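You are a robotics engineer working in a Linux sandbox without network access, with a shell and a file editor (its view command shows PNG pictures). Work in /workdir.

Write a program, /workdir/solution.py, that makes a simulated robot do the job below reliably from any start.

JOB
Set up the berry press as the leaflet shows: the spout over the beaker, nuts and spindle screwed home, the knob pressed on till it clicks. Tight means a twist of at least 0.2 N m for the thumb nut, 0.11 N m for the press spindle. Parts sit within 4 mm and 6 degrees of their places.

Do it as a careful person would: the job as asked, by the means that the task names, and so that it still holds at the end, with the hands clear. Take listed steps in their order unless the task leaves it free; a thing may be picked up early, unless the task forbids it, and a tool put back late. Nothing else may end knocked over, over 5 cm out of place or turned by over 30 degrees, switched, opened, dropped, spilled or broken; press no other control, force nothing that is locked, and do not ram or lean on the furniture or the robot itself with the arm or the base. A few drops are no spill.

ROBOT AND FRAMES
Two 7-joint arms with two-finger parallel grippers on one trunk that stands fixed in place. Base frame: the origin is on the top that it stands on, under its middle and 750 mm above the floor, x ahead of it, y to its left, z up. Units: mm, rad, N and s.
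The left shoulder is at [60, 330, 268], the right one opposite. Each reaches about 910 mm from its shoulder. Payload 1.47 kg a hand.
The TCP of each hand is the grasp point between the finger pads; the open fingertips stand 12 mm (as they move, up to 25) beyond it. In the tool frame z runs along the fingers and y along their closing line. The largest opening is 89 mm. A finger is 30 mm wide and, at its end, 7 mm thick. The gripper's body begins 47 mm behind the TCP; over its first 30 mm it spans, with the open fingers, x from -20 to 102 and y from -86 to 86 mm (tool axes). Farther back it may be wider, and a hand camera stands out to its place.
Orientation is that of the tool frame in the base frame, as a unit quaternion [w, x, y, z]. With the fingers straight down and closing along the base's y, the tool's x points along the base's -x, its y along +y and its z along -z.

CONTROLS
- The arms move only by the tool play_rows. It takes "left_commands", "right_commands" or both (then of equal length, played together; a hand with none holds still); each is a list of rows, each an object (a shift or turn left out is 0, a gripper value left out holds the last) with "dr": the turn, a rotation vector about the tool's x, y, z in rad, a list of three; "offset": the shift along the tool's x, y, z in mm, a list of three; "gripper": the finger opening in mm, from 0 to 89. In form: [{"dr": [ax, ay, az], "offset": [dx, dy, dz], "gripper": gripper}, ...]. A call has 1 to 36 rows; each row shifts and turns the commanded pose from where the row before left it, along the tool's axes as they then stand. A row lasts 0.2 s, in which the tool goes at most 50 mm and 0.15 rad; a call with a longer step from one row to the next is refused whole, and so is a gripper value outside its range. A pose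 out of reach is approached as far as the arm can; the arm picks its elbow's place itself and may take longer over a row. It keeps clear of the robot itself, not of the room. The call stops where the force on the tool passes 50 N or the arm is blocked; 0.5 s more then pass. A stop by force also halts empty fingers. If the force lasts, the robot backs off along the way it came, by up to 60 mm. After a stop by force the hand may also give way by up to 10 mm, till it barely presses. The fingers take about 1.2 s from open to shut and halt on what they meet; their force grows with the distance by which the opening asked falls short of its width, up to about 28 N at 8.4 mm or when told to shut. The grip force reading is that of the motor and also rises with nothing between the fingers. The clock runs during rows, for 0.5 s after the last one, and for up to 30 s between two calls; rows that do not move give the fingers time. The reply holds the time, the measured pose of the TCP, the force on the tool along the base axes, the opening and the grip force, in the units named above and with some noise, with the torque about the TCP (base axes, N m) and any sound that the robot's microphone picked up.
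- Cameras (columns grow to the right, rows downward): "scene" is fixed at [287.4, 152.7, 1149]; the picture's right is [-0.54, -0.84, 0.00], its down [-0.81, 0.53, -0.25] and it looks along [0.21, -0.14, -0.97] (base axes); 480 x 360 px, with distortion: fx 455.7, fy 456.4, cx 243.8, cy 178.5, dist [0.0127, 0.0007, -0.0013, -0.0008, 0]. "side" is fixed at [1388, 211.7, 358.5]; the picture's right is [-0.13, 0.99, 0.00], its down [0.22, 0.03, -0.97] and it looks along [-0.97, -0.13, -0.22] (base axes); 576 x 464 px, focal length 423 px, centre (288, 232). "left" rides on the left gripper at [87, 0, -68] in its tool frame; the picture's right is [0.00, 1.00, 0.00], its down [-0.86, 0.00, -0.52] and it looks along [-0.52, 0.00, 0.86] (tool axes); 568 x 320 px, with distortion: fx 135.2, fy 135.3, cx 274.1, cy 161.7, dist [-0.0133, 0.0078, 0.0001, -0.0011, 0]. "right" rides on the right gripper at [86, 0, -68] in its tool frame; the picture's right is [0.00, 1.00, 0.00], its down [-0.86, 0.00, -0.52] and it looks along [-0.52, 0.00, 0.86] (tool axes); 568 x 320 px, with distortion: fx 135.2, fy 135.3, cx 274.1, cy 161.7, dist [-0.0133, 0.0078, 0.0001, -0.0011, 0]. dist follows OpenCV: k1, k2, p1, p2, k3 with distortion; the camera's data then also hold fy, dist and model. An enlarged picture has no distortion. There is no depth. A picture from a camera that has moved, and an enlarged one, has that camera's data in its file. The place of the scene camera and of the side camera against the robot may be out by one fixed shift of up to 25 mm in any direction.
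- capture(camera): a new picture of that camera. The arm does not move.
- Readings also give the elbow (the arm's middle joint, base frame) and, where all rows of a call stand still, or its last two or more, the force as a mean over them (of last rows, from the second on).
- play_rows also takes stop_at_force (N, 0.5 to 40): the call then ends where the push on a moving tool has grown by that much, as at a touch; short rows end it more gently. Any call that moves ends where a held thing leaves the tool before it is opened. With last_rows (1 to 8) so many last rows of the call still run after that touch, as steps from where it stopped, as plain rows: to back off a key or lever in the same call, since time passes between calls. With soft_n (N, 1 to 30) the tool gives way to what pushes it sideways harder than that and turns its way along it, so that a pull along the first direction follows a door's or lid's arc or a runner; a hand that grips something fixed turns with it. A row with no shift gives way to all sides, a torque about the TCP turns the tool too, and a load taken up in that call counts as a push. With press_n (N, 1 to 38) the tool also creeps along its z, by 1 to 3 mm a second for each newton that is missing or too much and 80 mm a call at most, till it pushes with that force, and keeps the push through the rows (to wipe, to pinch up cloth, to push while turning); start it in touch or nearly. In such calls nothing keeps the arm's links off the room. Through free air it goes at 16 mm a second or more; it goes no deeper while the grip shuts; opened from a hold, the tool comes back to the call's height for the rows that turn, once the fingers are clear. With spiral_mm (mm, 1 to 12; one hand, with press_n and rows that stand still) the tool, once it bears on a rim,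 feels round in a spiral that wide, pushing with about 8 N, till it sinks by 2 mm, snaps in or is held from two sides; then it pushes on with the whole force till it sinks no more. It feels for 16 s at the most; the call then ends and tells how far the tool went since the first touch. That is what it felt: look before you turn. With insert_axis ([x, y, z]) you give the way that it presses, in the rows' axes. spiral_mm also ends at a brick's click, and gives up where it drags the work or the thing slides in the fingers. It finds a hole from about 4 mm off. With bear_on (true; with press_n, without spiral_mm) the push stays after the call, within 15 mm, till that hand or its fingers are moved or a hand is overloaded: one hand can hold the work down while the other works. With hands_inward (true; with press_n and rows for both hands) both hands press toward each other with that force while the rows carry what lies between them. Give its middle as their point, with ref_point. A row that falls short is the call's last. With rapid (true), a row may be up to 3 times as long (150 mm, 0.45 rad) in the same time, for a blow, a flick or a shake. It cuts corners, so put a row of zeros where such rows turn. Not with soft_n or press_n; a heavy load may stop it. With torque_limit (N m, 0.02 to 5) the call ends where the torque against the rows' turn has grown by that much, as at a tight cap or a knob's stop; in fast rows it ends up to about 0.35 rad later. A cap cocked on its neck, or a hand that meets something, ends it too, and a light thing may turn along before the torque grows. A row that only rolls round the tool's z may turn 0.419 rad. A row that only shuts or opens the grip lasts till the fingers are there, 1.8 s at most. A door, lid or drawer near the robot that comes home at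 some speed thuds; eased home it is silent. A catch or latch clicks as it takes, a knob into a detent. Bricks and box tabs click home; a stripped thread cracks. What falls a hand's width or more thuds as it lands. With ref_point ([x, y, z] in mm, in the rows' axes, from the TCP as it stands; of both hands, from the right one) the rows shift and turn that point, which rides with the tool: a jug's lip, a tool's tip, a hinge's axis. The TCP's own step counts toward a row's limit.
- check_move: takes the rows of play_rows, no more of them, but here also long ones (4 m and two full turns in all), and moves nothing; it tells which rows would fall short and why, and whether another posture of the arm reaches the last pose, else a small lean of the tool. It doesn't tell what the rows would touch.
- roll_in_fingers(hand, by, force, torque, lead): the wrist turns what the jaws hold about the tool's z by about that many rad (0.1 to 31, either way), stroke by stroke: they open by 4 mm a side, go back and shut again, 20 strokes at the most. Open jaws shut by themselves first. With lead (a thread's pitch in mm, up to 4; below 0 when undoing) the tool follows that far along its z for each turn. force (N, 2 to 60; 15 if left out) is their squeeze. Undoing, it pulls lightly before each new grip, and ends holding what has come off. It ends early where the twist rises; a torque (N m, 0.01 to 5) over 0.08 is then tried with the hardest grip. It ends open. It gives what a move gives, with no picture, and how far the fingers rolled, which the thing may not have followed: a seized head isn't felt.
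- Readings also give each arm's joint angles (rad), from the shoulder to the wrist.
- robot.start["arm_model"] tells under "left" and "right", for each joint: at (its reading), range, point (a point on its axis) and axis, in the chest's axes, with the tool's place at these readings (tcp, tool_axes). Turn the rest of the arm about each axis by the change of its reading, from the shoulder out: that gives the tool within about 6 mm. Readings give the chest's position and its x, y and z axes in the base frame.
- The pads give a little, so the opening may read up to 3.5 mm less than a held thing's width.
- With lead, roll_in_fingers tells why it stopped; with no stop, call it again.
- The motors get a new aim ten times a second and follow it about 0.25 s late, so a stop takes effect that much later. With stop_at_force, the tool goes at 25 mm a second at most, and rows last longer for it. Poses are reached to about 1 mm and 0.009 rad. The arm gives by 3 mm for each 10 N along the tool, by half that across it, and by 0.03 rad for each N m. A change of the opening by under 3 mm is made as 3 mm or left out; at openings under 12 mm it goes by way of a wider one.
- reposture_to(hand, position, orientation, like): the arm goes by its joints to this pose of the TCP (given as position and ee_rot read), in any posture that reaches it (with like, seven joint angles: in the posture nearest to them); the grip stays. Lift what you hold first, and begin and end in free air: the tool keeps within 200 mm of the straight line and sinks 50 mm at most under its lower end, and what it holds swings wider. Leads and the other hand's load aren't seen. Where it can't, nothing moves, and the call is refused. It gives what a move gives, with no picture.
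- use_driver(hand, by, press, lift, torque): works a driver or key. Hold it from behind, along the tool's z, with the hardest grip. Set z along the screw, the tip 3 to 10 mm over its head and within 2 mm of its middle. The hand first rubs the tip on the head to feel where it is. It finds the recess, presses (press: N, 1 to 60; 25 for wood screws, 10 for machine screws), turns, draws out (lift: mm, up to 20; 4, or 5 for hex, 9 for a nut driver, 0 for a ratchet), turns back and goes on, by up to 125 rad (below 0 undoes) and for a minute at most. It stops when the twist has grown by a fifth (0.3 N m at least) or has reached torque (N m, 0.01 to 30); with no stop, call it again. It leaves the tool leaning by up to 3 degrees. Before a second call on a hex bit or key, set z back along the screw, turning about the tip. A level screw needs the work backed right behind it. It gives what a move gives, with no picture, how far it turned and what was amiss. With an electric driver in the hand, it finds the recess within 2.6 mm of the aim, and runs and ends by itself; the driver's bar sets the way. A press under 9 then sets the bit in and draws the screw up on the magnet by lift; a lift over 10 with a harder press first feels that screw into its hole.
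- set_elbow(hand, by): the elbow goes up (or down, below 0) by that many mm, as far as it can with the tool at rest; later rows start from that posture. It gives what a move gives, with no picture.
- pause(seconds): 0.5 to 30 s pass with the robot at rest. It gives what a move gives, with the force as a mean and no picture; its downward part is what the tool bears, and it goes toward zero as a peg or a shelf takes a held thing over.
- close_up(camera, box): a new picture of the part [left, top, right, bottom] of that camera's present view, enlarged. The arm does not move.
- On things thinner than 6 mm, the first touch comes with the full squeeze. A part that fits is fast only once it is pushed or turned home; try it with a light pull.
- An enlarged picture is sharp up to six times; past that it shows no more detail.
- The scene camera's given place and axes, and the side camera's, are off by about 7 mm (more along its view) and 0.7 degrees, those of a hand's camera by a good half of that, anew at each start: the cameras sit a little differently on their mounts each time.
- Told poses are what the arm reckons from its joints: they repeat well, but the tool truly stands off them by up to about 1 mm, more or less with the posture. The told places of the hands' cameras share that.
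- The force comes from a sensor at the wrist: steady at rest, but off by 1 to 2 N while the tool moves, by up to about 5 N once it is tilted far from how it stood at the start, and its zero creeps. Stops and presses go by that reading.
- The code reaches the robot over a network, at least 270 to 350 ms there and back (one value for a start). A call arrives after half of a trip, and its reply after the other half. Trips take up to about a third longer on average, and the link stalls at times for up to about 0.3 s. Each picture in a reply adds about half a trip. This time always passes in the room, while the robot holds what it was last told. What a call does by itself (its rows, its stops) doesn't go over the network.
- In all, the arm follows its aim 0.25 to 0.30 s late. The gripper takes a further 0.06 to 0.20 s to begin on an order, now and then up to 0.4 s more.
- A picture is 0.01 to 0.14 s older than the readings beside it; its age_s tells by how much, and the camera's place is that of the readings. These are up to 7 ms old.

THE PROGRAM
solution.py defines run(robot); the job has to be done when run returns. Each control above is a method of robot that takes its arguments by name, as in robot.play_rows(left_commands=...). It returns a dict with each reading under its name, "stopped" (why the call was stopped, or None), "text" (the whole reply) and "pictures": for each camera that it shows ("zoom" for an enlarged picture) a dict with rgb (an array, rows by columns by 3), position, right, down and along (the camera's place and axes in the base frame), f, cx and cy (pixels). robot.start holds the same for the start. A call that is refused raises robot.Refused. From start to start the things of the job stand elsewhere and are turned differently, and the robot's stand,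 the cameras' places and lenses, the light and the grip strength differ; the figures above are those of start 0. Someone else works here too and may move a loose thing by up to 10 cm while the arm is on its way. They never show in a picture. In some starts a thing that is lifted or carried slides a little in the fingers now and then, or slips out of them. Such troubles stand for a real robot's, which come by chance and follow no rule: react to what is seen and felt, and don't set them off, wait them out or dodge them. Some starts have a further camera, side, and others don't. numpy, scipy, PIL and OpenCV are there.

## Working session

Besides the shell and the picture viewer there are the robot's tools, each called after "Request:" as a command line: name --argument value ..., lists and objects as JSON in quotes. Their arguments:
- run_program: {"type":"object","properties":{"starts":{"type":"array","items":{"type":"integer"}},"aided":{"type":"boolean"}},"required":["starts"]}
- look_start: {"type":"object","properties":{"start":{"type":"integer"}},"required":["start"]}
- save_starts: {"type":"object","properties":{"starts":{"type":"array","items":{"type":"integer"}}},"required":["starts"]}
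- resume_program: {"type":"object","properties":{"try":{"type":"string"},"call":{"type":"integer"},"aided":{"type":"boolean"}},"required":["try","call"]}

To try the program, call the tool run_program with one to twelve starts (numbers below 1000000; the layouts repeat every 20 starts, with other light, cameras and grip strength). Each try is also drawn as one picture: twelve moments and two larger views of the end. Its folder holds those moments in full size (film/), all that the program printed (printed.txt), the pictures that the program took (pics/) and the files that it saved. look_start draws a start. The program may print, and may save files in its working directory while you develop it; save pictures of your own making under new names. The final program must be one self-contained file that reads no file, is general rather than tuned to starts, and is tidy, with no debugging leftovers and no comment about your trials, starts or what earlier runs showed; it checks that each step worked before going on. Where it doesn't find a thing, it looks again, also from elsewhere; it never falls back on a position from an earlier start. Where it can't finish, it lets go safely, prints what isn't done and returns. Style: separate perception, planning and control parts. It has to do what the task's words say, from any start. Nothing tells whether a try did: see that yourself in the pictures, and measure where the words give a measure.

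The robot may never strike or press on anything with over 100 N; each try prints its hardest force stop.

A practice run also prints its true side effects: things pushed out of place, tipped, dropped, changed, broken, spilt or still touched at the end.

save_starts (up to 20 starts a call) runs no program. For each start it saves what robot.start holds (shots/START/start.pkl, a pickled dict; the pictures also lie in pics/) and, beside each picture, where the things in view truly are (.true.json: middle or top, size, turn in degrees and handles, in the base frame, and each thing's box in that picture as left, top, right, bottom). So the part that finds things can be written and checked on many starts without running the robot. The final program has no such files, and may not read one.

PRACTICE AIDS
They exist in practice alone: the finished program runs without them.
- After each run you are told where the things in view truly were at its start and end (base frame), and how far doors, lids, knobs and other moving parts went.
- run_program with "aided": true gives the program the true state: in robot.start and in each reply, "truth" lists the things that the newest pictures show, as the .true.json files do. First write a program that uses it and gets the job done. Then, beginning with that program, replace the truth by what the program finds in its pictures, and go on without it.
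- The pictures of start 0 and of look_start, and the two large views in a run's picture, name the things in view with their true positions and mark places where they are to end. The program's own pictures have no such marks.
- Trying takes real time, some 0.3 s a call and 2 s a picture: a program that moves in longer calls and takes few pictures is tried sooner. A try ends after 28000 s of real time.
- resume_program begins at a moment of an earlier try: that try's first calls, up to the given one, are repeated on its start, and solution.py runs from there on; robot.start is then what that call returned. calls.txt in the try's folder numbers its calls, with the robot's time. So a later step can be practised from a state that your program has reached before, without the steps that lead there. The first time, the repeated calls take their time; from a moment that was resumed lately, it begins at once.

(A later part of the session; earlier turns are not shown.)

```bash
cd /workdir && cat src/30_plan.py src/40_control.py
```

```text
# ======================================================================================
# Planning: which grip, and in which posture
# ======================================================================================

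TRAVEL_HEIGHT = 330.0
STRAIGHT_RISE = 90.0
LAST_LOOK = 40.0
WRIST_LIMIT = 2.95
WRIST_SWING = np.radians(150)
EASY = 5.0
# Lookouts over the mat, in the stand's frame: x, y and the side that the camera is on.
SWEEPS = [[(x, -95, -np.pi / 2) for x in (0, -290, 290)],
          [(-130, 0, np.pi), (-300, -30, np.pi), (130, 0, 0), (300, -30, 0), (0, -170, 0)],
          [(x, y, -np.pi / 2) for y in (-170, 20) for x in (-360, -150, 150, 360)]]


def leaflet_steps(workplace):
    """Each part with its seat, in the leaflet's order."""
    stand, nuts = workplace.stand, workplace.all_of(NUT)
    beaker, pan, basket, plate, beam, spindle, knob = (
        workplace.all_of(kind)[0] for kind in (BEAKER, PAN, BASKET, PLATE, BEAM, SPINDLE, KNOB))
    block_seat = Seat(workplace.block, Pose(), BLOCK_HEIGHT, SPINDLE_SIDE_GRIPS)
    return [(beaker, Seat(stand, Pose(RECESS), 4.3, BEAKER.grips)),
            (pan, Seat(stand, Pose(Z * DISH_FLOOR), 4, PAN.grips, [0.0])),
            (basket, Seat(pan, Pose(Z * 4), 6, BASKET.grips)),
            (plate, Seat(basket, Pose(Z * 42), 18, PLATE.grips)),
            (beam, Seat(stand, Pose(Z * POST_SHOULDER), STUD_TOP - POST_SHOULDER, BEAM.grips, [0.0, np.pi],
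                        pegs=(vec(-POST_OFFSET, 0, 12), vec(POST_OFFSET, 0, 12)))),
            *[(nut, Seat(beam, Pose((x, 0, 22.4)), 5, NUT_TOP_GRIPS, thread=Thread(1.25, 8.2, 0.3, 0.4)))
              for nut, x in zip(nuts, (POST_OFFSET, -POST_OFFSET))],
            (spindle, Seat(beam, Pose(Z * 8.4), 5.6, SPINDLE_TOP_GRIPS, thread=Thread(SPINDLE_PITCH, 14.5, 0.18, 0.15),
                           via=block_seat)),
            (knob, Seat(beam, Pose(Z * 61), 10, KNOB.grips, clicks=True))]


class Arm:
    """The kinematics of one arm, and the room that its links take."""

    def __init__(self, model, chest):
        self.given = np.array(model["at"], float)
        self.limits = np.array(model["range"], float)
        self.points = chest @ model["point"]
        self.axes = np.array([unit(chest.R @ axis) for axis in np.array(model["axis"], float)])
        self.tool = chest @ Pose(model["tcp"], np.array(model["tool_axes"], float).T)
        self.shoulder = self.points[0]
        self.sense = np.sign(self.axes[0][2])
        self.span = np.linalg.norm(self.points[3] - self.shoulder) + np.linalg.norm(self.points[5] - self.points[3])

    def forward(self, joints):
        """The tool's pose, and a point and the axis of each joint."""
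        moved, points, axes = Pose(), [], []
        for point, axis, angle in zip(self.points, self.axes, joints - self.given):
            points.append(moved @ point)
            axes.append(moved.R @ axis)
            R = turn(axis * angle)
            moved = moved @ Pose(point - R @ point, R)
        return moved @ self.tool, np.array(points), np.array(axes)

    def posture(self, pose):
        """The joint angles with the elbow up that reach a pose with some room to spare, or None."""
        wrist = pose.p - 270 * pose.R[:, 2]
        if np.linalg.norm(wrist - self.shoulder) > self.span + 80:
            return None
        out = bearing(wrist - self.shoulder)
        roll = wrap(out - bearing(np.cross(Z, pose.R[:, 1])))
        joints = np.array([self.sense * out, 0.3, 0, 1.3, 0, 1.4, self.sense * roll])
        for _ in range(30):
            tool, points, axes = self.forward(joints)
            error = np.r_[(pose.p - tool.p) / 300, turn_of(pose.R @ tool.R.T), -0.3 * joints[2]]
            if np.abs(error).max() < 5e-4:
                joints[6] = wrap(joints[6])
                stretch = np.linalg.norm(points[5] - self.shoulder)
                return joints if abs(joints[6]) < WRIST_LIMIT and stretch < self.span - 6 and joints[3] > 0.4 else None
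            J = np.vstack([np.cross(axes, tool.p - points).T / 300, axes.T, 0.3 * np.eye(7)[2]])
            step = J.T @ np.linalg.solve(J @ J.T + 1e-4 * np.eye(7), error)
            joints = joints + step * min(1, 0.5 / np.abs(step).max())
            joints[:6] = np.clip(joints[:6], self.limits[:6, 0] + 0.1, self.limits[:6, 1] - 0.1)
        return None

    def spheres(self, joints):
        """The upper arm bulges to its right near the shoulder; the elbow and the wrist bulge to the left."""
        _, points, axes = self.forward(joints)
        along = unit(points[2] - points[1])
        centres = [points[1] + s * along - side * axes[1] for s, side in ((0, 95), (55, 95), (105, 95), (105, 40))]
        centres += [points[1] + s * along for s in (160, 225, 290)]
        centres += [points[3] + share * (points[5] - points[3]) for share in np.linspace(0, 1, 6)]
        centres += [points[3] + 60 * axes[3], points[5] + 60 * axes[5], points[6]]
        return np.c_[centres, np.full(len(centres), 50.0)]


@dataclass
class Visit:
    """A pose near the table, with the pose at travel height from which the arm goes down to it."""
    pose: Pose
    hover: Pose
    joints: np.ndarray
    cost: float


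@dataclass
class Transfer:
    seat: Seat
    grip: Grip
    pick: Visit
    place: Visit
    cost: float


class Planner:
    """Chooses the cheapest of the ways to do a step.  Poses near those in shunned have gone wrong before."""

    def __init__(self, arm, workplace):
        self.arm, self.workplace = arm, workplace
        self.shunned = []

    def hover(self, pose):
        """A pose at travel height over the given one, drawn in toward the shoulder as far as need be."""
        inward = heading(bearing(self.arm.shoulder - pose.p))
        for pull in range(0, 200, 25):
            hover = pose.at_height(max(TRAVEL_HEIGHT, pose.p[2])).shifted(pull * inward)
            joints = self.arm.posture(hover)
            if joints is not None:
                return hover, joints
        return None, None

    def crowding(self, pose, opening, obstacles):
        """The cost of the hand's nearness to things on its way straight down to a pose."""
        hand = spheres_at(pose, hand_spheres(opening))
        if min((hand[:, 2] - hand[:, 3]).min(), MAT.at(self.workplace.stand.pose).gap(hand)) < 0.5:
            return np.inf
        swept = np.vstack([hand + [0, 0, rise, 0] for rise in (0, 15, 35, 60, STRAIGHT_RISE, 140)])
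        gaps = np.array([solid.gap(swept) for solid in obstacles])
        return 4 * np.exp(-gaps / 7).sum() if gaps.min() > 1 else np.inf

    def visit(self, pose, cost, obstacles, wrist):
        """Adds the cost of the arm's posture, with the wrist best at the given angle; None where it can't be had."""
        postures = [self.arm.posture(pose.shifted(Z * rise)) for rise in (0, STRAIGHT_RISE)]
        if any(joints is None for joints in postures):
            return None
        hover, joints = self.hover(pose)
        if hover is None or abs(joints[6] - postures[0][6]) > 1.5:
            return None
        links = np.vstack([self.arm.spheres(q) for q in (*postures, joints)])
        gaps = np.array([solid.gap(links) for solid in obstacles])
        slope = np.linspace(pose.p + Z * STRAIGHT_RISE, hover.p, 5)
        way_in = np.c_[slope, np.full(len(slope), 60.0)][2:-1]
        if gaps.min() < -15 or (flat_distance(pose.p, hover.p) > 1 and min(s.gap(way_in) for s in obstacles) < 0):
            return None
        stretch = np.exp((0.7 - min(q[3] for q in postures)) / 0.12)
        twist = 0.08 * (postures[0][6] - wrist) ** 2
        mishaps = 2 * sum(np.all(np.less(pose.gap(other), (30, 0.4))) for other in self.shunned)
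        return Visit(pose, hover, joints, cost + np.exp(-gaps / 8).sum() + stretch + twist + mishaps)

    def best_visit(self, poses, opening, obstacles, extra=lambda pose: 0.0, wrist=0.0):
        costs = [self.crowding(pose, opening, obstacles) for pose in poses]
        ranked = [(cost + extra(pose), pose) for cost, pose in zip(costs, poses) if cost < np.inf]
        best = None
        for cost, pose in sorted(ranked, key=lambda entry: entry[0]):
            if best is not None and cost >= best.cost:
                break
            visit = self.visit(pose, cost, obstacles, wrist)
            if visit is not None and (best is None or visit.cost < best.cost):
                best = visit
        return best

    def best_pick(self, part, start, grip):
        solids = self.workplace.solids(part)

        def blindness(pose):
            eye = pose @ vec(87, 0, -68) + Z * LAST_LOOK
            points = start @ part.kind.outline(start.inverse() @ eye)[0][::4]
            return 4 * hidden_by(solids, eye, points).mean()

        poses = [start.turned(angle) @ grip.pose for angle in part.kind.turns]
        poses = [pose for pose in poses if pose.R[2, 2] < -0.45 and abs(pose.R[2, 1]) < 0.3]
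        return self.best_visit(poses, grip.opening, self.workplace.obstacles(part), blindness)

    def best_place(self, part, seat, grip):
        poses = [seat.pose.turned(angle) @ grip.pose for angle in seat.turns]
        wrist = WRIST_SWING if seat.thread else 0.0
        return self.best_visit(poses, grip.opening, self.workplace.obstacles(part), wrist=wrist)

    def transfer(self, part, start, seat):
        """The cheapest way to take a part from a pose to a seat, or None."""
        best = None
        for grip in sorted(seat.grips, key=lambda grip: grip.cost):
            if best is not None and grip.cost + 0.5 * best.place.cost >= best.cost:
                break
            pick = self.best_pick(part, start, grip)
            place = pick and self.best_place(part, seat, grip)
            if place and (best is None or grip.cost + pick.cost + place.cost < best.cost):
                best = Transfer(seat, grip, pick, place, grip.cost + pick.cost + place.cost)
        return best

    def free_spots(self, part):
        """Spots on the mat, in the stand's frame: the roomiest first."""
        spots = np.array([vec(x, y, MAT_TOP) for x in (250, -250, 310, -310, 200, -200) for y in (-70, -20, -130)])
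        points = self.workplace.stand.pose @ spots
        room = np.min([solid.distance(points) for solid in self.workplace.obstacles(part)], 0) - part.kind.radius
        return [spots[k] for k in np.argsort(-np.minimum(room, 80), kind="stable") if room[k] > 30]

    def stopover(self, part, seat):
        """A transfer to a free spot on the mat, with the cost of going on from there included; or None."""
        stand, rest, best = self.workplace.stand, part.kind.rest[0], None
        for spot in self.free_spots(part)[:3]:
            outward = bearing(stand.pose @ spot - self.arm.shoulder) - stand.pose.yaw
            for yaw in outward + np.array([0, 1, -1, 2, -2] if part.kind.symmetry else [0]):
                turns = [0.0] if part.kind.symmetry else all_round(24)
                stop = Seat(stand, Pose.upright(spot, yaw) @ rest, 0, part.kind.grips, turns)
                onward = self.transfer(part, stop.pose, seat)
                there = onward and self.transfer(part, part.pose, stop)
                if there and (best is None or there.cost + onward.cost < best.cost):
                    best = replace(there, cost=there.cost + onward.cost)
                if there and onward.cost < EASY:
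                    return best
        return best

    def tipping(self, part, tilt):
        """A transfer to a free spot on the mat that tips a part to the given tilt; or None."""
        kind, stand, best = part.kind, self.workplace.stand, None
        if np.sin(part.pose.tilt) > 0.2:
            part.pose = part.pose.turned(bearing(part.pose.R.T @ -Z))
        rest, (height, width) = kind.tipped(part.pose.tilt), kind.waist
        grips = grips_for_tipping(rest, Z * height, width, part.pose.tilt - tilt)
        grips = [grip for grip in grips if self.best_pick(part, part.pose, grip)]
        for spot in self.free_spots(part)[:3]:
            for yaw in all_round(8):
                stop = Seat(stand, Pose.upright(spot + 3 * Z, yaw) @ kind.tipped(tilt), 0, grips, [0.0])
                there = self.transfer(part, part.pose, stop)
                if there and (best is None or there.cost < best.cost):
                    best = there
            if best is not None and best.place.cost < EASY:
                break
        return best

    def next_transfer(self, part, seat):
        """Straight to the seat, unless the part has fallen over or a stopover on the mat is much easier."""
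        if part.kind.tilts and part.pose.tilt > 0.3:
            return self.tipping(part, max(part.pose.tilt - np.pi / 2, 0))
        if seat.via and part.pose.tilt > 0.5:
            seat = seat.via
        direct = self.transfer(part, part.pose, seat)
        if direct is not None and direct.cost < EASY + 3:
            return direct
        detour = self.stopover(part, seat)
        return detour if direct is None or (detour and detour.cost + 3 < direct.cost) else direct

    def lookout(self, point, azimuth=None, height=TRAVEL_HEIGHT):
        """A pose and a posture from which the hand's camera sees a point from above."""
        outward = bearing(point - self.arm.shoulder)
        if azimuth is None or abs(wrap(azimuth - outward)) > 2.6:
            azimuth = outward
        return self.hover(Pose(point - 30 * heading(azimuth), looking_down(azimuth)).at_height(height))
# ======================================================================================
# Control: one hand, with its camera and its senses
# ======================================================================================

ROWS_PER_CALL = 36
ROW_SHIFT, ROW_TURN, ROW_ROLL = 40.0, 0.14, 0.4
SMALLEST_BOX = 96
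GRIP_TOLERANCE = 4.0


class Mishap(Exception):
    """A step went wrong in a way that another attempt may mend."""


class Failure(Exception):
    """A step went wrong for good."""


class Hand:
    """aim is the pose that the arm was last told to take, pose the one that it reports."""

    def __init__(self, robot, side):
        self.robot, self.side = robot, side
        self.sounds = []
        self.read(robot.start)
        self.aim = self.pose
        self.lens = robot.start["pictures"][side]
        self.camera_places = [self.pose.inverse() @ camera_pose(self.lens)]

    def read(self, reply):
        w, x, y, z = reply[f"{self.side}_ee_rot"]
        self.pose = Pose(reply[f"{self.side}_position"], Rotation.from_quat([x, y, z, w]).as_matrix())
        self.force = np.array(reply.get(f"{self.side}_mean force", reply[f"{self.side}_ft_force"]), float)
        self.torque = np.array(reply[f"{self.side}_ft_torque"], float)
        self.opening = float(reply[f"{self.side}_gripper_width"])
        self.joints = np.array(reply[f"{self.side}_joint angles"], float)
        if reply.get("heard"):
            self.sounds.append(str(reply["heard"]))
        return reply["stopped"] or next((key for key in reply if "out of reach" in key), None)

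    def play(self, poses, opening=None, **options):
        """Leads the tool through poses, one a row; gives why it stopped early, or None."""
        for first in range(0, len(poses), ROWS_PER_CALL):
            path = [self.aim, *poses[first:first + ROWS_PER_CALL]]
            steps = [before.inverse() @ after for before, after in zip(path, path[1:])]
            rows = [{"offset": step.p.tolist(), "dr": turn_of(step.R).tolist()} for step in steps]
            if opening is not None:
                rows[0]["gripper"] = float(opening)
            stopped = self.read(self.robot.play_rows(**{f"{self.side}_commands": rows}, **options))
            self.aim = self.pose if stopped else path[-1]
            if stopped:
                return stopped
        return None

    def line_to(self, target, step):
        distance, angle = self.aim.gap(target)
        count = max(int(np.ceil(max(distance / step, angle / ROW_TURN))), 1)
        return [self.aim.toward(target, (k + 1) / count) for k in range(count)]

    def move(self, target, step=ROW_SHIFT, opening=None):
        """Goes straight to a pose through free air, and eases in."""
        path = self.line_to(target, step)
        last_but_one = ([self.aim] + path)[-2]
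        stopped = self.play(path[:-1] + [last_but_one.toward(target, 0.8), target, target], opening)
        if stopped:
            raise Mishap(f"a move was cut short: {stopped}")

    def feel(self, target, force, step):
        """Goes toward a pose till the push has grown by force; tells whether it touched."""
        aim = self.aim
        stopped = self.play(self.line_to(target, step), stop_at_force=force)
        if stopped and "force" not in stopped:
            raise Mishap(f"a move was cut short: {stopped}")
        if stopped:
            way = target.p - aim.p
            self.aim = aim.toward(target, np.clip((self.pose.p - aim.p) @ way / (way @ way + 1e-9), 0, 1))
        return bool(stopped)

    def feel_round(self, radius):
        """From a touch on a rim, feels round in a spiral for the way down."""
        down = (self.aim.R.T @ -Z).tolist()
        self.read(self.robot.play_rows(**{f"{self.side}_commands": [{}] * 3}, press_n=5, spiral_mm=radius,
                                       insert_axis=down))
        self.aim = self.pose

    def travel(self, target, joints):
        """Goes by the joints to a pose at travel height, and into the given posture."""
        x, y, z, w = Rotation.from_matrix(target.R).as_quat().tolist()
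        try:
            stopped = self.read(self.robot.reposture_to(hand=self.side, position=target.p.tolist(),
                                                        orientation=[w, x, y, z], like=joints.tolist()))
        except self.robot.Refused:
            self.move(target)
            return
        self.aim = self.pose if stopped else target
        if stopped:
            raise Mishap(f"a move was cut short: {stopped}")

    def roll(self, angle, pace, centre, pitch=0.0, **options):
        """Rolls the tool about its z through a centre, along a thread's pitch; gives why it stopped, or None."""
        centre = self.aim.inverse() @ centre
        angles = np.linspace(0, angle, int(np.ceil(abs(angle) / pace)) + 1)[1:]
        return self.play([self.aim @ Pose(centre - turn(Z * a) @ centre + Z * pitch * a / (2 * np.pi), turn(Z * a))
                          for a in angles], **options)

    def set_opening(self, opening):
        self.play([self.aim], opening)

    def holds(self, width):
        return abs(self.opening - width) < min(GRIP_TOLERANCE, width / 2)

    def heard_click(self, since):
        return any("snap" in sound or "click" in sound for sound in self.sounds[since:])

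    def rise(self, height, step=ROW_SHIFT):
        if self.aim.p[2] < height - 1:
            self.move(self.aim.at_height(height), step)

    @property
    def camera_place(self):
        """The told place of the camera in the tool frame, averaged over the noisy readings."""
        return Pose(np.mean([place.p for place in self.camera_places], 0),
                    Rotation.from_matrix([place.R for place in self.camera_places]).mean().as_matrix())

    def photograph(self, points):
        """An enlarged picture that takes in the points.  The aim is set to where the tool then stood."""
        local = (self.pose @ self.camera_place).inverse() @ points
        pixels = local[:, :2] / np.maximum(local[:, 2:], 10) * self.lens["f"] + [self.lens["cx"], self.lens["cy"]]
        whole = np.array(np.shape(self.lens["rgb"])[1::-1])
        low, high = np.clip(pixels.min(0), 0, whole), np.clip(pixels.max(0), 0, whole)
        size = whole * max(((high - low) / whole).max(), SMALLEST_BOX / whole[0])
        corner = np.clip((low + high - size) / 2, 0, whole - size)
        box = [int(round(edge)) for edge in (*corner, *(corner + size))]
        picture = self.robot.close_up(camera=self.side, box=box)["pictures"]["zoom"]
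        self.camera_places.append(self.pose.inverse() @ camera_pose(picture))
        self.aim = camera_pose(picture) @ self.camera_place.inverse()
        return picture
```

```bash
cd /workdir && cat src/50_scout.py src/60_job.py; cat x_dbg.py x_res.py ts.py u.py
```

```text
# ======================================================================================
# The job: looking round
# ======================================================================================


def ring(centre, radius):
    return arc(centre, radius, 16)[0]


class Scout:
    """Takes the pictures, and keeps what is known of the workplace up to date."""

    def __init__(self, hand, planner):
        self.hand, self.planner, self.workplace = hand, planner, planner.workplace
        self.mount = Pose()

    def view(self, points):
        picture = self.hand.photograph(points)
        return View(picture, self.mount, [solid.at(self.hand.aim) for solid in hand_solids(self.hand.opening)])

    def go_over(self, point, azimuth=None, height=TRAVEL_HEIGHT):
        pose, joints = self.planner.lookout(point, azimuth, height)
        if pose is not None:
            self.hand.travel(pose, joints)

    def spot_stand(self):
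        """The stand's rough pose, from the scene camera or else from the hand's."""
        robot = self.hand.robot
        height, width = np.shape(robot.start["pictures"]["scene"]["rgb"])[:2]
        for point in (vec(350, 350, 0), vec(450, 100, 0), vec(400, -150, 0), vec(600, 300, 0)):
            pose = find_stand(View(robot.close_up(camera="scene", box=[0, 0, width, height])["pictures"]["zoom"]))
            if pose is None:
                self.go_over(point, height=400)
                pose = find_stand(self.view(ring(point, 300)))
            if pose is not None:
                return Pose.upright(pose.p * [1, 1, 0], pose.yaw)
        raise Failure("the stand of the press is nowhere to be seen")

    def measure_stand(self):
        """Finds the stand, and learns from three views of it how the hand's camera sits on its mount."""
        for swing in (0.0, 0.4, -0.4):
            rough, views = self.spot_stand(), []
            middle = rough @ vec(0, -25, 0)
            for side in (0, np.pi, -np.pi / 2):
                self.go_over(middle, rough.yaw + side + swing, 280)
                views.append(self.view(np.vstack([ring(middle + Z * BOARD_TOP, 150), ring(rough.p + Z * STUD_TOP, 100)])))
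            stands = [find_stand(view) for view in views]
            if None not in stands:
                stand, mount, score = calibrate(views, stands)
                if score > STAND.plain:
                    self.workplace.stand.pose, self.mount = stand, mount
                    self.workplace.block.pose = stand @ Pose(BLOCK_PLACE)
                    return
        raise Failure("the stand of the press can't be measured")

    def sweep(self, lookouts):
        """Views of the mat from lookouts, which are given in the stand's frame by a point and an azimuth."""
        stand, views = self.workplace.stand.pose, []
        for x, y, azimuth in lookouts:
            self.go_over(stand @ vec(x, y, 0), stand.yaw + azimuth)
            centre = Pose.upright(stand @ vec(x, y, 30), self.hand.aim.yaw)
            views += [self.view(centre @ (CORNERS * (120, 170, 0) + X * ahead)) for ahead in (70, -150)]
        return views

    def survey(self):
        """Finds the parts, from more and more lookouts till all are seen."""
        for lookouts in SWEEPS:
            views = self.sweep(lookouts)
            self.place_block(views)
            for part in self.workplace.parts:
                part.pose = part.pose or find_part(views, part, self.workplace)
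            if all(part.pose for part in self.workplace.parts):
                return

    def place_block(self, views):
        block = self.workplace.block
        views = [view.behind(self.workplace.solids(block)) for view in views]
        block.pose = best_sighting([locate_part(views, BLOCK, block.pose)], BLOCK.plain) or block.pose

    def look_over(self, part, margin):
        """Looks down on a part's last known place and round it; tells whether it is there."""
        if part.pose is not None:
            self.go_over(part.pose.p, height=max(TRAVEL_HEIGHT, part.pose.p[2] + 170))
            part.pose = find_part([self.view(part.kind.bounds(part.pose, margin))], part, self.workplace)
        return part.pose is not None

    def search(self, part):
        """Looks for a part round its last place, and then all over the table; a closer look has to bear it out."""
        if self.look_over(part, 110) and self.look_over(part, 30):
            return
        for lookouts in 2 * SWEEPS:
            views = self.sweep(lookouts)
            for loose in sorted(self.workplace.loose_parts, key=lambda loose: loose is part):
                loose.pose = find_part(views, loose, self.workplace) or loose.pose
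            if self.look_over(part, 30):
                return
        raise Failure(f"the {part.kind.name} is nowhere to be seen")

    def close_look(self, part, keep_turn=False):
        """A part's pose as seen from where the hand is, or None if it isn't near its known place."""
        view = self.view(part.kind.bounds(part.pose, 12)).behind(self.workplace.solids(part))
        seen = best_sighting([locate_part([view], part.kind, part.pose)], part.kind.plain - 0.12)
        return Pose(seen.p, part.pose.R) if seen and keep_turn else seen

    def line_up(self, part, held, transfer):
        """Sees anew where the held part and its seat are; gives the pose that the part is to take."""
        seat, kind, hand = transfer.seat, part.kind, self.hand
        expected = hand.aim @ held
        view = self.view(np.vstack([kind.bounds(expected, 10), kind.bounds(seat.nearest(expected), 20)]))
        part.pose = hand.aim @ held
        turned_over = abs(transfer.pick.pose.R[2, 2] - transfer.place.pose.R[2, 2]) > 0.3
        views = [view.behind(self.workplace.solids(part))]
        seen = locate_in_hand(views, kind, part.pose, transfer.grip, hand.aim, turned_over)
        part.pose = best_sighting([seen], FAINT) or part.pose
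        if seat.pegs:
            peg = min(seat.pose @ seat.pegs, key=lambda point: np.linalg.norm(point - view.camera.p))
            view = self.view(peg + 22 * CORNERS)
        return locate_seat([view.behind(self.workplace.solids(seat.base))], seat) @ seat.nearest(part.pose)
# ======================================================================================
# The job: putting the press together
# ======================================================================================

PARKING = -2.1
ROUNDS_PER_PART = 12
TOUCH = 4.0
LOOK_GAP, PEEK = 20.0, 30.0
STROKE_OPENING = 38.0
RISING_TWIST = 0.08
HARDEST_PRESS = 46.0


class Fitter:
    """Brings parts to their seats and makes them fast.  held is the held part's pose in the tool frame."""

    def __init__(self, hand, planner, scout):
        self.hand, self.planner, self.scout = hand, planner, scout
        self.held, self.heading_for = None, hand.aim

    def fit(self, part, seat):
        lost, trouble = part.pose is None, "it took too many moves"
        for _ in range(ROUNDS_PER_PART):
            transfer = None
            try:
                if lost:
                    self.scout.search(part)
                lost, transfer = False, self.planner.next_transfer(part, seat)
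                if transfer is None:
                    raise Mishap("no grip on it is within reach")
                self.pick_up(part, transfer)
                self.set_down(part, transfer)
                if transfer.seat is seat:
                    self.finish(part, transfer)
                    part.fitted = True
                    return
                self.let_go(transfer.grip)
                self.get_clear()
                lost = not transfer.seat.entry
            except Mishap as mishap:
                print(f"{part.kind.name}: {mishap}")
                lost, trouble = True, str(mishap)
                self.planner.shunned.append(self.heading_for)
                self.recover(part, transfer)
        raise Failure(f"{part.kind.name}: {trouble}")

    def approach(self, visit, offset, opening=None):
        """Goes to a point above a visit's pose, feeling its way where things are near."""
        self.heading_for = visit.pose
        self.hand.travel(visit.hover, visit.joints)
        self.hand.move(visit.pose.shifted(offset).at_height(visit.pose.p[2] + STRAIGHT_RISE), opening=opening)
        if self.hand.feel(visit.pose.shifted(offset), 1.5 * TOUCH, 5):
            raise Mishap("something is in the way")

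    def check_grip(self, grip):
        if not self.hand.holds(grip.width):
            raise Mishap("it isn't in the fingers")

    def pick_up(self, part, transfer):
        hand, grip = self.hand, transfer.grip
        self.approach(transfer.pick, Z * LAST_LOOK, grip.opening)
        seen = self.scout.close_look(part)
        if seen is None:
            raise Mishap("it isn't where it was")
        grasp = seen @ part.pose.inverse() @ transfer.pick.pose
        part.pose = grasp @ grip.pose.inverse()
        hand.move(grasp.shifted(Z * LAST_LOOK))
        part.handled = True
        if hand.feel(grasp, 1.5 * TOUCH, 3):
            if hand.pose.p[2] > grasp.p[2] + 3:
                raise Mishap("the fingers met something on the way down")
            hand.play([grasp.at_height(hand.pose.p[2] + 1)])
        hand.set_opening(0)
        self.check_grip(grip)
        part.pose = self.scout.close_look(part, keep_turn=part.kind is PAN) or part.pose
        self.held = hand.aim.inverse() @ part.pose
        hand.rise(grasp.p[2] + STRAIGHT_RISE, 12)
        self.check_grip(grip)
        hand.move(transfer.pick.hover, 25)
        self.check_grip(grip)

    def set_down(self, part, transfer):
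        """Lines the part up with its seat by sight and lowers it by touch, till it goes all the way in."""
        hand, seat = self.hand, transfer.seat
        height, aside = Z * (seat.entry + LOOK_GAP), transfer.place.pose.R[:, 1] * PEEK * bool(seat.pegs)
        self.approach(transfer.place, height + aside)
        for _ in range(3):
            self.check_grip(transfer.grip)
            goal = self.scout.line_up(part, self.held, transfer)
            self.held = hand.aim.inverse() @ part.pose
            tool = goal @ self.held.inverse()
            hand.move(tool.shifted(height), 10)
            seated = self.lower(tool, seat)
            self.check_grip(transfer.grip)
            if seated:
                part.pose = goal.shifted((hand.pose.p - tool.p) * [1, 1, 0])
                return
            hand.move(tool.shifted(height).at_height(hand.aim.p[2] + LOOK_GAP), 10)
            hand.move(tool.shifted(height + aside), 10)
        raise Mishap("it doesn't go into its seat")

    def lower(self, tool, seat):
        """Lowers the held part till it stops; tells whether the tool got down to the given pose."""
        hand, slack = self.hand, max(seat.entry / 2, 2.5) if seat.entry else 10
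        if not hand.feel(tool.shifted(Z * (seat.entry + 5)), TOUCH, 3):
            hand.feel(tool.shifted(-Z * 8), TOUCH, 1.5)

        def caught():
            return seat.entry and min(slack, 3) < hand.pose.p[2] - tool.p[2] < seat.entry + 3

        if caught():
            hand.feel(tool.shifted(-Z * 8), TOUCH, 1)
        if caught():
            hand.feel_round(4)
            hand.play([tool.toward(hand.aim, 0.5 if seat.thread else 1).at_height(hand.aim.p[2])])
        return abs(hand.pose.p[2] - tool.p[2]) < slack

    def let_go(self, grip):
        self.held = None
        self.hand.set_opening(grip.opening)

    def finish(self, part, transfer):
        """Makes a part fast that has just been set down in its seat, and sees that it is in place."""
        hand, seat = self.hand, transfer.seat
        first_sound = len(hand.sounds)
        if seat.thread:
            self.screw_home(part, seat.thread, transfer.grip)
        self.let_go(transfer.grip)
        hand.rise(hand.aim.p[2] + LAST_LOOK + 20, 15)
        if not seat.thread:
            self.inspect(part, seat)
        if seat.clicks:
            self.press_home(part, first_sound)
        self.get_clear()

    def inspect(self, part, seat):
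        seen = self.scout.close_look(part, keep_turn=True)
        if seen is None:
            raise Mishap("it isn't to be seen in its seat")
        part.pose = part.pose.shifted((seen.p - part.pose.p) * [1, 1, 0])
        if flat_distance(seen.p, seat.pose.p) > 3.2:
            raise Mishap("it sits off its place")

    def screw_home(self, part, thread, grip):
        """Turns the held part down its thread, stroke by stroke, till it takes the twist."""
        hand, top, sunk = self.hand, part.pose.p[2], 0.0
        self.held = None
        while sunk < thread.travel + 3 * thread.pitch:
            wrist = hand.joints[6]
            stopped = hand.roll(wrist + WRIST_SWING, thread.pace, part.pose.p, thread.pitch, torque_limit=RISING_TWIST)
            turned = wrist - hand.joints[6]
            sunk += turned * thread.pitch / (2 * np.pi)
            part.pose = part.pose.turned(-turned).at_height(top - min(sunk, thread.travel))
            slack = self.regrip(part, grip)
            if stopped and self.tighten(part.pose.p, slack + thread.torque):
                if sunk < thread.travel - 3.5:
                    raise Failure(f"{part.kind.name}: it jams on its thread")
                part.pose = (hand.aim @ grip.pose.inverse()).at_height(top - thread.travel)
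                return
        raise Failure(f"{part.kind.name}: it turns and never gets tight")

    def regrip(self, part, grip):
        """Opens, turns back by sixths of a turn and shuts again; gives the twist that is read with nothing held."""
        hand = self.hand
        hand.set_opening(STROKE_OPENING)
        hand.aim = hand.pose
        hand.play([Pose(part.pose.p + Z * grip.pose.p[2], looking_down(hand.aim.yaw))])
        sixths = np.floor((WRIST_SWING + 0.1 - hand.joints[6]) / (np.pi / 3))
        hand.roll(-sixths * np.pi / 3, ROW_ROLL, hand.aim.p)
        slack = hand.torque[2]
        hand.set_opening(0)
        self.check_grip(grip)
        return slack

    def tighten(self, centre, twist):
        """Turns on in small steps; tells whether the twist was reached, and read twice in a row."""
        reached = False
        for _ in range(16):
            self.hand.roll(0.01 if reached else 0.035, ROW_ROLL, centre)
            if reached and self.hand.torque[2] >= twist:
                return True
            reached = self.hand.torque[2] >= twist
        return False

    def press_home(self, knob, first_sound):
        """Presses on the knob with the shut fingertips, harder and harder, till it clicks."""
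        hand = self.hand
        touch = Pose(knob.pose.p + Z * (KNOB_HEIGHT + finger_reach(0)), looking_down(hand.aim.yaw))
        hand.move(touch.shifted(Z * 25))
        hand.set_opening(0)
        unloaded = hand.force
        hand.feel(touch.shifted(-Z * 6), TOUCH, 2)
        for _ in range(40):
            push = hand.force - unloaded
            if hand.heard_click(first_sound) or push[2] > HARDEST_PRESS or hand.pose.p[2] < touch.p[2] - 8:
                break
            straightening = 0.25 * push * [1, 1, 0]
            if hand.play([hand.aim.shifted(straightening - Z * (1.5 if push[2] < 38 else 0.8))] * 2):
                break
        hand.move(touch.shifted(Z * 25), 8)
        if not hand.heard_click(first_sound):
            raise Failure("knob: it doesn't click")

    def recover(self, part, transfer):
        """Puts a part that is still held back where it came from, and takes the empty hand up."""
        hand = self.hand
        if self.held is not None:
            hand.set_opening(0)
            if hand.holds(transfer.grip.width):
                self.put_back(part, transfer)
        if transfer is not None:
            self.let_go(transfer.grip)
        self.get_clear()

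    def put_back(self, part, transfer):
        hand, pick = self.hand, transfer.pick
        self.get_clear()
        part.pose = pick.pose @ transfer.grip.pose.inverse()
        with suppress(Mishap):
            self.approach(pick, Z * LOOK_GAP)
            hand.feel(pick.pose.shifted(-Z * 5), TOUCH, 2)

    def get_clear(self):
        """Goes straight up, and on to travel height, as far as the arm can."""
        hand = self.hand
        with suppress(Mishap):
            hand.rise(min(hand.aim.p[2] + STRAIGHT_RISE, TRAVEL_HEIGHT + 20), 20)
        hover, _ = self.planner.hover(hand.aim)
        with suppress(Mishap):
            hand.move(hover or hand.aim.at_height(max(hand.aim.p[2], TRAVEL_HEIGHT)))


def park_other_arm(robot, chest):
    """Takes the right arm out of the way; gives the solids that the left one has to keep clear of."""
    hand, arm = Hand(robot, "right"), Arm(robot.start["arm_model"]["right"], chest)
    parking = Pose(arm.shoulder + 520 * heading(PARKING), looking_down(PARKING)).at_height(450)
    joints = arm.posture(parking)
    hand.rise(400)
    hand.travel(parking, joints)
    upper_arm = [Solid.cylinder(r, (z - r, z + r), x, y) for x, y, z, r in arm.spheres(joints)[:5]]
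    return upper_arm + [Solid.cylinder(63, (0, 320), *arm.shoulder[:2]),
                        Solid.cylinder(35, (0, 1200), 25, 0), Solid.cylinder(60, (0, 120), 25, 0)]


def run(robot):
    chest = Pose(robot.start["chest position"], np.array(robot.start["chest axes"], float).T)
    workplace, hand = Workplace(), Hand(robot, "left")
    planner = Planner(Arm(robot.start["arm_model"]["left"], chest), workplace)
    scout = Scout(hand, planner)
    fitter = Fitter(hand, planner, scout)
    steps = leaflet_steps(workplace)
    try:
        workplace.robot_solids = park_other_arm(robot, chest)
        hand.rise(TRAVEL_HEIGHT)
        scout.measure_stand()
        scout.survey()
        for part, seat in steps:
            fitter.fit(part, seat)
            print(f"{part.kind.name}: in place")
    except (Mishap, Failure, robot.Refused) as trouble:
        print(f"Stopped: {trouble}")
        print("Not done:", ", ".join(part.kind.name for part, _ in steps if not part.fitted))
        hand.set_opening(min(hand.opening + 12, 89))
        fitter.get_clear()
# ---- development logging (not part of the final program) ----
import time as _time
np.set_printoptions(precision=1, suppress=True, linewidth=200)
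_N={'beaker':'juice beaker','pan':'juice pan','basket':'currant basket','plate':'pressing plate','beam':'cross beam','thumb nut':'thumb nut','spindle':'press spindle','knob':'star knob'}
_S={'truth':[], 't':0,'t0':_time.time()}
def _true(kind,near):
    c=[t for t in _S['truth'] if t['name']==_N.get(kind.name)]
    if not c: return None
    return min(c,key=lambda t:np.linalg.norm(np.array(t['centre'])-near.p))
def _cmp(kind,pose):
    t=_true(kind,pose)
    if t is None: return '-'
    mid=pose@vec(0,-15 if kind is PAN else 0,{'beaker':20,'pan':12,'basket':30,'plate':17.85,'beam':7,'thumb nut':8,'spindle':38.5,'knob':13}[kind.name])
    y=''
    if kind.symmetry and pose.tilt<.3: y=' y%.1f'%np.degrees(wrap(pose.yaw-np.radians(t['yaw']),2*np.pi/kind.symmetry))
    return f"err{mid-np.array(t['centre'])}{y} tilt{np.degrees(pose.tilt):.1f}/{t['tilt']}"
_read=Hand.read
def _r(self,reply):
    if reply.get('truth'): _S['truth']=reply['truth']
    _S['t']=reply['time_s']; _S['stopped']=reply['stopped']
    if reply.get('heard'): print('   HEARD',reply['heard'],'t',_S['t'])
    return _read(self,reply)
Hand.read=_r
_ph=Hand.photograph
def _p(self,points):
    cu=self.robot.close_up
    class R:
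        def close_up(s,**k):
            r=cu(**k)
            if r.get('truth'): _S['truth']=r['truth']
            return r
    rb=self.robot; self.robot=R()
    try: return _ph(self,points)
    finally: self.robot=rb
Hand.photograph=_p
_lp=locate_part
def locate_part(views,kind,pose):
    p,s=_lp(views,kind,pose)
    if _S.get('close'): print(f'  look {kind.name} s{s:.2f} d{p.p-pose.p} {_cmp(kind,p)}')
    return p,s
_cl=Scout.close_look
def _c(self,part,**k):
    _S['close']=1
    try: return _cl(self,part,**k)
    finally: _S['close']=0
Scout.close_look=_c
_lh=locate_in_hand
def locate_in_hand(views,kind,pose,grip,tool,to):
    p,s=_lh(views,kind,pose,grip,tool,to)
    print(f'  hand s{s:.2f} d{(p.p-pose.p)} {np.degrees(turn_of(p.R@pose.R.T))} {_cmp(kind,p)}')
    return p,s
_ls=locate_seat
def locate_seat(views,seat):
    m=_ls(views,seat); print(f'  seat d{m@seat.pose.p-seat.pose.p} {np.degrees(m.yaw):.2f}'); return m
_lo=Fitter.lower
def _l(self,tool,seat):
    s=_lo(self,tool,seat); print(f'  lower {s} d{self.hand.pose.p-tool.p} F{self.hand.force} w{self.hand.opening}'); return s
Fitter.lower=_l
_fr=Hand.feel_round
def _f(self,radius):
    p=self.pose.p; t=_S['t']; _fr(self,radius); print(f'  SPIRAL d{self.pose.p-p} {_S["t"]-t:.0f}s',_S['stopped'])
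Hand.feel_round=_f
_nt=Planner.next_transfer
def _n(self,part,seat):
    r=_nt(self,part,seat)
    if r: print(f'> {part.kind.name} t{_S["t"]:.0f} {"" if r.seat is seat else "VIA" if r.seat is seat.via else "STOP"} at{part.pose.p} w{r.grip.width:.0f}/{r.grip.opening:.0f} lean{np.degrees(np.arccos(-r.pick.pose.R[2,2])):.0f} cost {r.grip.cost:.1f}+{r.pick.cost:.1f}+{r.place.cost:.1f}')
    return r
Planner.next_transfer=_n
_ro=Hand.roll
def _rl(self,angle,pace,centre,pitch=0.0,**o):
    j=self.joints[6]; s=_ro(self,angle,pace,centre,pitch,**o)
    if angle>0.1 and (s or abs(self.force[:2]).max()>5) or angle==0.01: print(f'   roll {j-self.joints[6]:.2f} z{self.pose.p[2]} F{self.force} T{self.torque[2]} w{self.opening}',(s or '')[-60:-40])
    return s
Hand.roll=_rl
_sv=Scout.survey
def _s(self):
    _sv(self); print('survey missing:',[p.kind.name for p in self.workplace.loose_parts if p.pose is None],'stand',self.workplace.stand.pose.p,'block',(self.workplace.stand.pose.inverse()@self.workplace.block.pose).p,'mount',self.mount.p,'t',_S['t'])
Scout.survey=_s
_pr=Fitter.press_home
def _pp(self,knob,fs):
    pl=self.hand.play
    def play(*a,**k):
        s=pl(*a,**k); _S['F']=max(_S.get('F',0),self.hand.force[2]); return s
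    self.hand.play=play
    try: _pr(self,knob,fs)
    finally: del self.hand.play; print('   pressed',_S['F'])
Fitter.press_home=_pp
_ft=Fitter.fit
def _fit(self,part,seat):
    import pickle
    W=self.planner.workplace; P=lambda p:None if p is None else (p.p,p.R)
    pickle.dump(dict(t=_S['t'],things=[(P(t.pose),t.fitted) for t in [W.stand,W.block]+W.parts],mount=P(self.scout.mount),cam=P(self.hand.camera_place)),open(f'state{sum(p.fitted for p in W.parts)}.pkl','wb'))
    _ft(self,part,seat); print(f'  real {_time.time()-_S["t0"]:.0f}s')
Fitter.fit=_fit
_rc=Fitter.recover
def _rcv(self,part,transfer):
    print('  RECOVER t',_S['t'],'tcp',self.hand.pose.p,'w',self.hand.opening,'was',None if part.pose is None else part.pose.p)
    _rc(self,part,transfer)
Fitter.recover=_rcv
_se=Scout.search
def _sea(self,part):
    try: _se(self,part)
    finally: print('  SEARCHED',None if part.pose is None else (part.pose.p,_cmp(part.kind,part.pose)),'TRUE',[(t['centre'],t['tilt']) for t in _S['truth'] if t['name']==_N[part.kind.name]])
Scout.search=_sea
import pickle,time,glob
np.set_printoptions(precision=2, suppress=True, linewidth=200)
def resumed(robot,run,n):
    i=int(run.split('start')[1]); s0=pickle.load(open(f'/workdir/shots/{i if glob.glob(f"/workdir/shots/{i}") else i%20}/start.pkl','rb'))
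    r=robot.start if 'left_position' in robot.start else robot.pause(seconds=0.5)
    robot.start={**s0,**{k:v for k,v in r.items() if k!='pictures'}}
    s=pickle.load(open(f'/workdir/runs/{run}/state{n}.pkl','rb'))
    W,H=Workplace(),Hand(robot,'left'); H.camera_places=[Pose(*s['cam'])]*20
    for t,(p,f) in zip([W.stand,W.block]+W.parts,s['things']): t.pose=p and Pose(*p); t.fitted=f
    chest=Pose(s0['chest position'],np.array(s0['chest axes']).T)
    B=Arm(s0['arm_model']['right'],chest); q=np.array(r['right_joint angles'])
    W.robot_solids=[Solid.cylinder(r,(z-r,z+r),x,y) for x,y,z,r in B.spheres(q)[:5]]+[Solid.cylinder(63,(0,320),60,-330),Solid.cylinder(35,(0,1200),25,0),Solid.cylinder(60,(0,120),25,0)]
    P=Planner(Arm(s0['arm_model']['left'],chest),W); S=Scout(H,P); S.mount=Pose(*s['mount'])
    return W,H,P,S,Fitter(H,P,S)
def rows_to(H,*poses):
    path=[H.aim,*poses]; st=[a.inverse()@b for a,b in zip(path,path[1:])]
    return [{"offset":s.p.tolist(),"dr":turn_of(s.R).tolist()} for s in st]
def quat(R):
    x,y,z,w=Rotation.from_matrix(R).as_quat().tolist(); return [w,x,y,z]
from tp import *
import glob
def zooms(i):
    d=[d for d in glob.glob('runs/01[678]_start*') if int(d.split('start')[1])%20==i][0]
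    out=[]
    for f in sorted(glob.glob(d+'/pics/*zoom.png')):
        p=json.load(open(f[:-4]+'.json')); p['rgb']=cv2.imread(f)[...,::-1].copy(); out.append(p)
    return out
if __name__=='__main__':
  res={}
  for i in range(20):
    z=zooms(i); W=layout(i); t=time.time()
    p,s=find_stand(View(z[0])); d=W.stand.pose.inverse()@p
    line=f'{i} scene {d.p} {np.degrees(d.yaw):.1f} s={s:.2f} |'
    vs=[View(p) for p in z[1:4]]; st=[find_stand(v) for v in vs]
    stand,mount,s=calibrate(vs,[p for p,_ in st]); d=W.stand.pose.inverse()@stand
    print(line,' '.join('%.2f'%s for _,s in st),d.p,'%.2f'%np.degrees(d.yaw),mount.p,turn_of(mount.R)*1000,'%.2f'%s,'%.1fs'%(time.time()-t),flush=True)
    res[i]=(stand,mount)
  pickle.dump(res,open('tmp/calib.pkl','wb'))
from tp import *
import glob
def pics(run):
    d=glob.glob(f'runs/{run}')[0]; out=[]
    for f in sorted(glob.glob(d+'/pics/*zoom.png'),key=lambda f:int(f.split('/')[-1].split('_')[0])):
        p=json.load(open(f[:-4]+'.json')); p['file']=f; out.append(p)
    return out
def load(p):
    p['rgb']=cv2.imread(p['file'])[...,::-1].copy(); return p
def state(run,n,i):
    s=pickle.load(open(f'runs/{run}/state{n}.pkl','rb')); W,P=setup(i%20)
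    for t,(p,f) in zip([W.stand,W.block]+W.parts,s['things']): t.pose=p and Pose(*p); t.fitted=f
    return W,P,Pose(*s['mount']),Pose(*s['cam'])
def hview(p,mount,cam,opening=89):
    return View(load(p),mount,[s.at(camera_pose(p)@cam.inverse()) for s in hand_solids(opening)])
def crop(v,point,half=50,sc=3,items=()):
    c=v.project(point); im=overlay(v,items,sc); h=int(half*v.scale(point)*sc); x,y=(c*sc).astype(int)
    im=cv2.copyMakeBorder(im,h,h,h,h,0); return cv2.resize(im[y:y+2*h,x:x+2*h],(320,320),interpolation=cv2.INTER_CUBIC)
```

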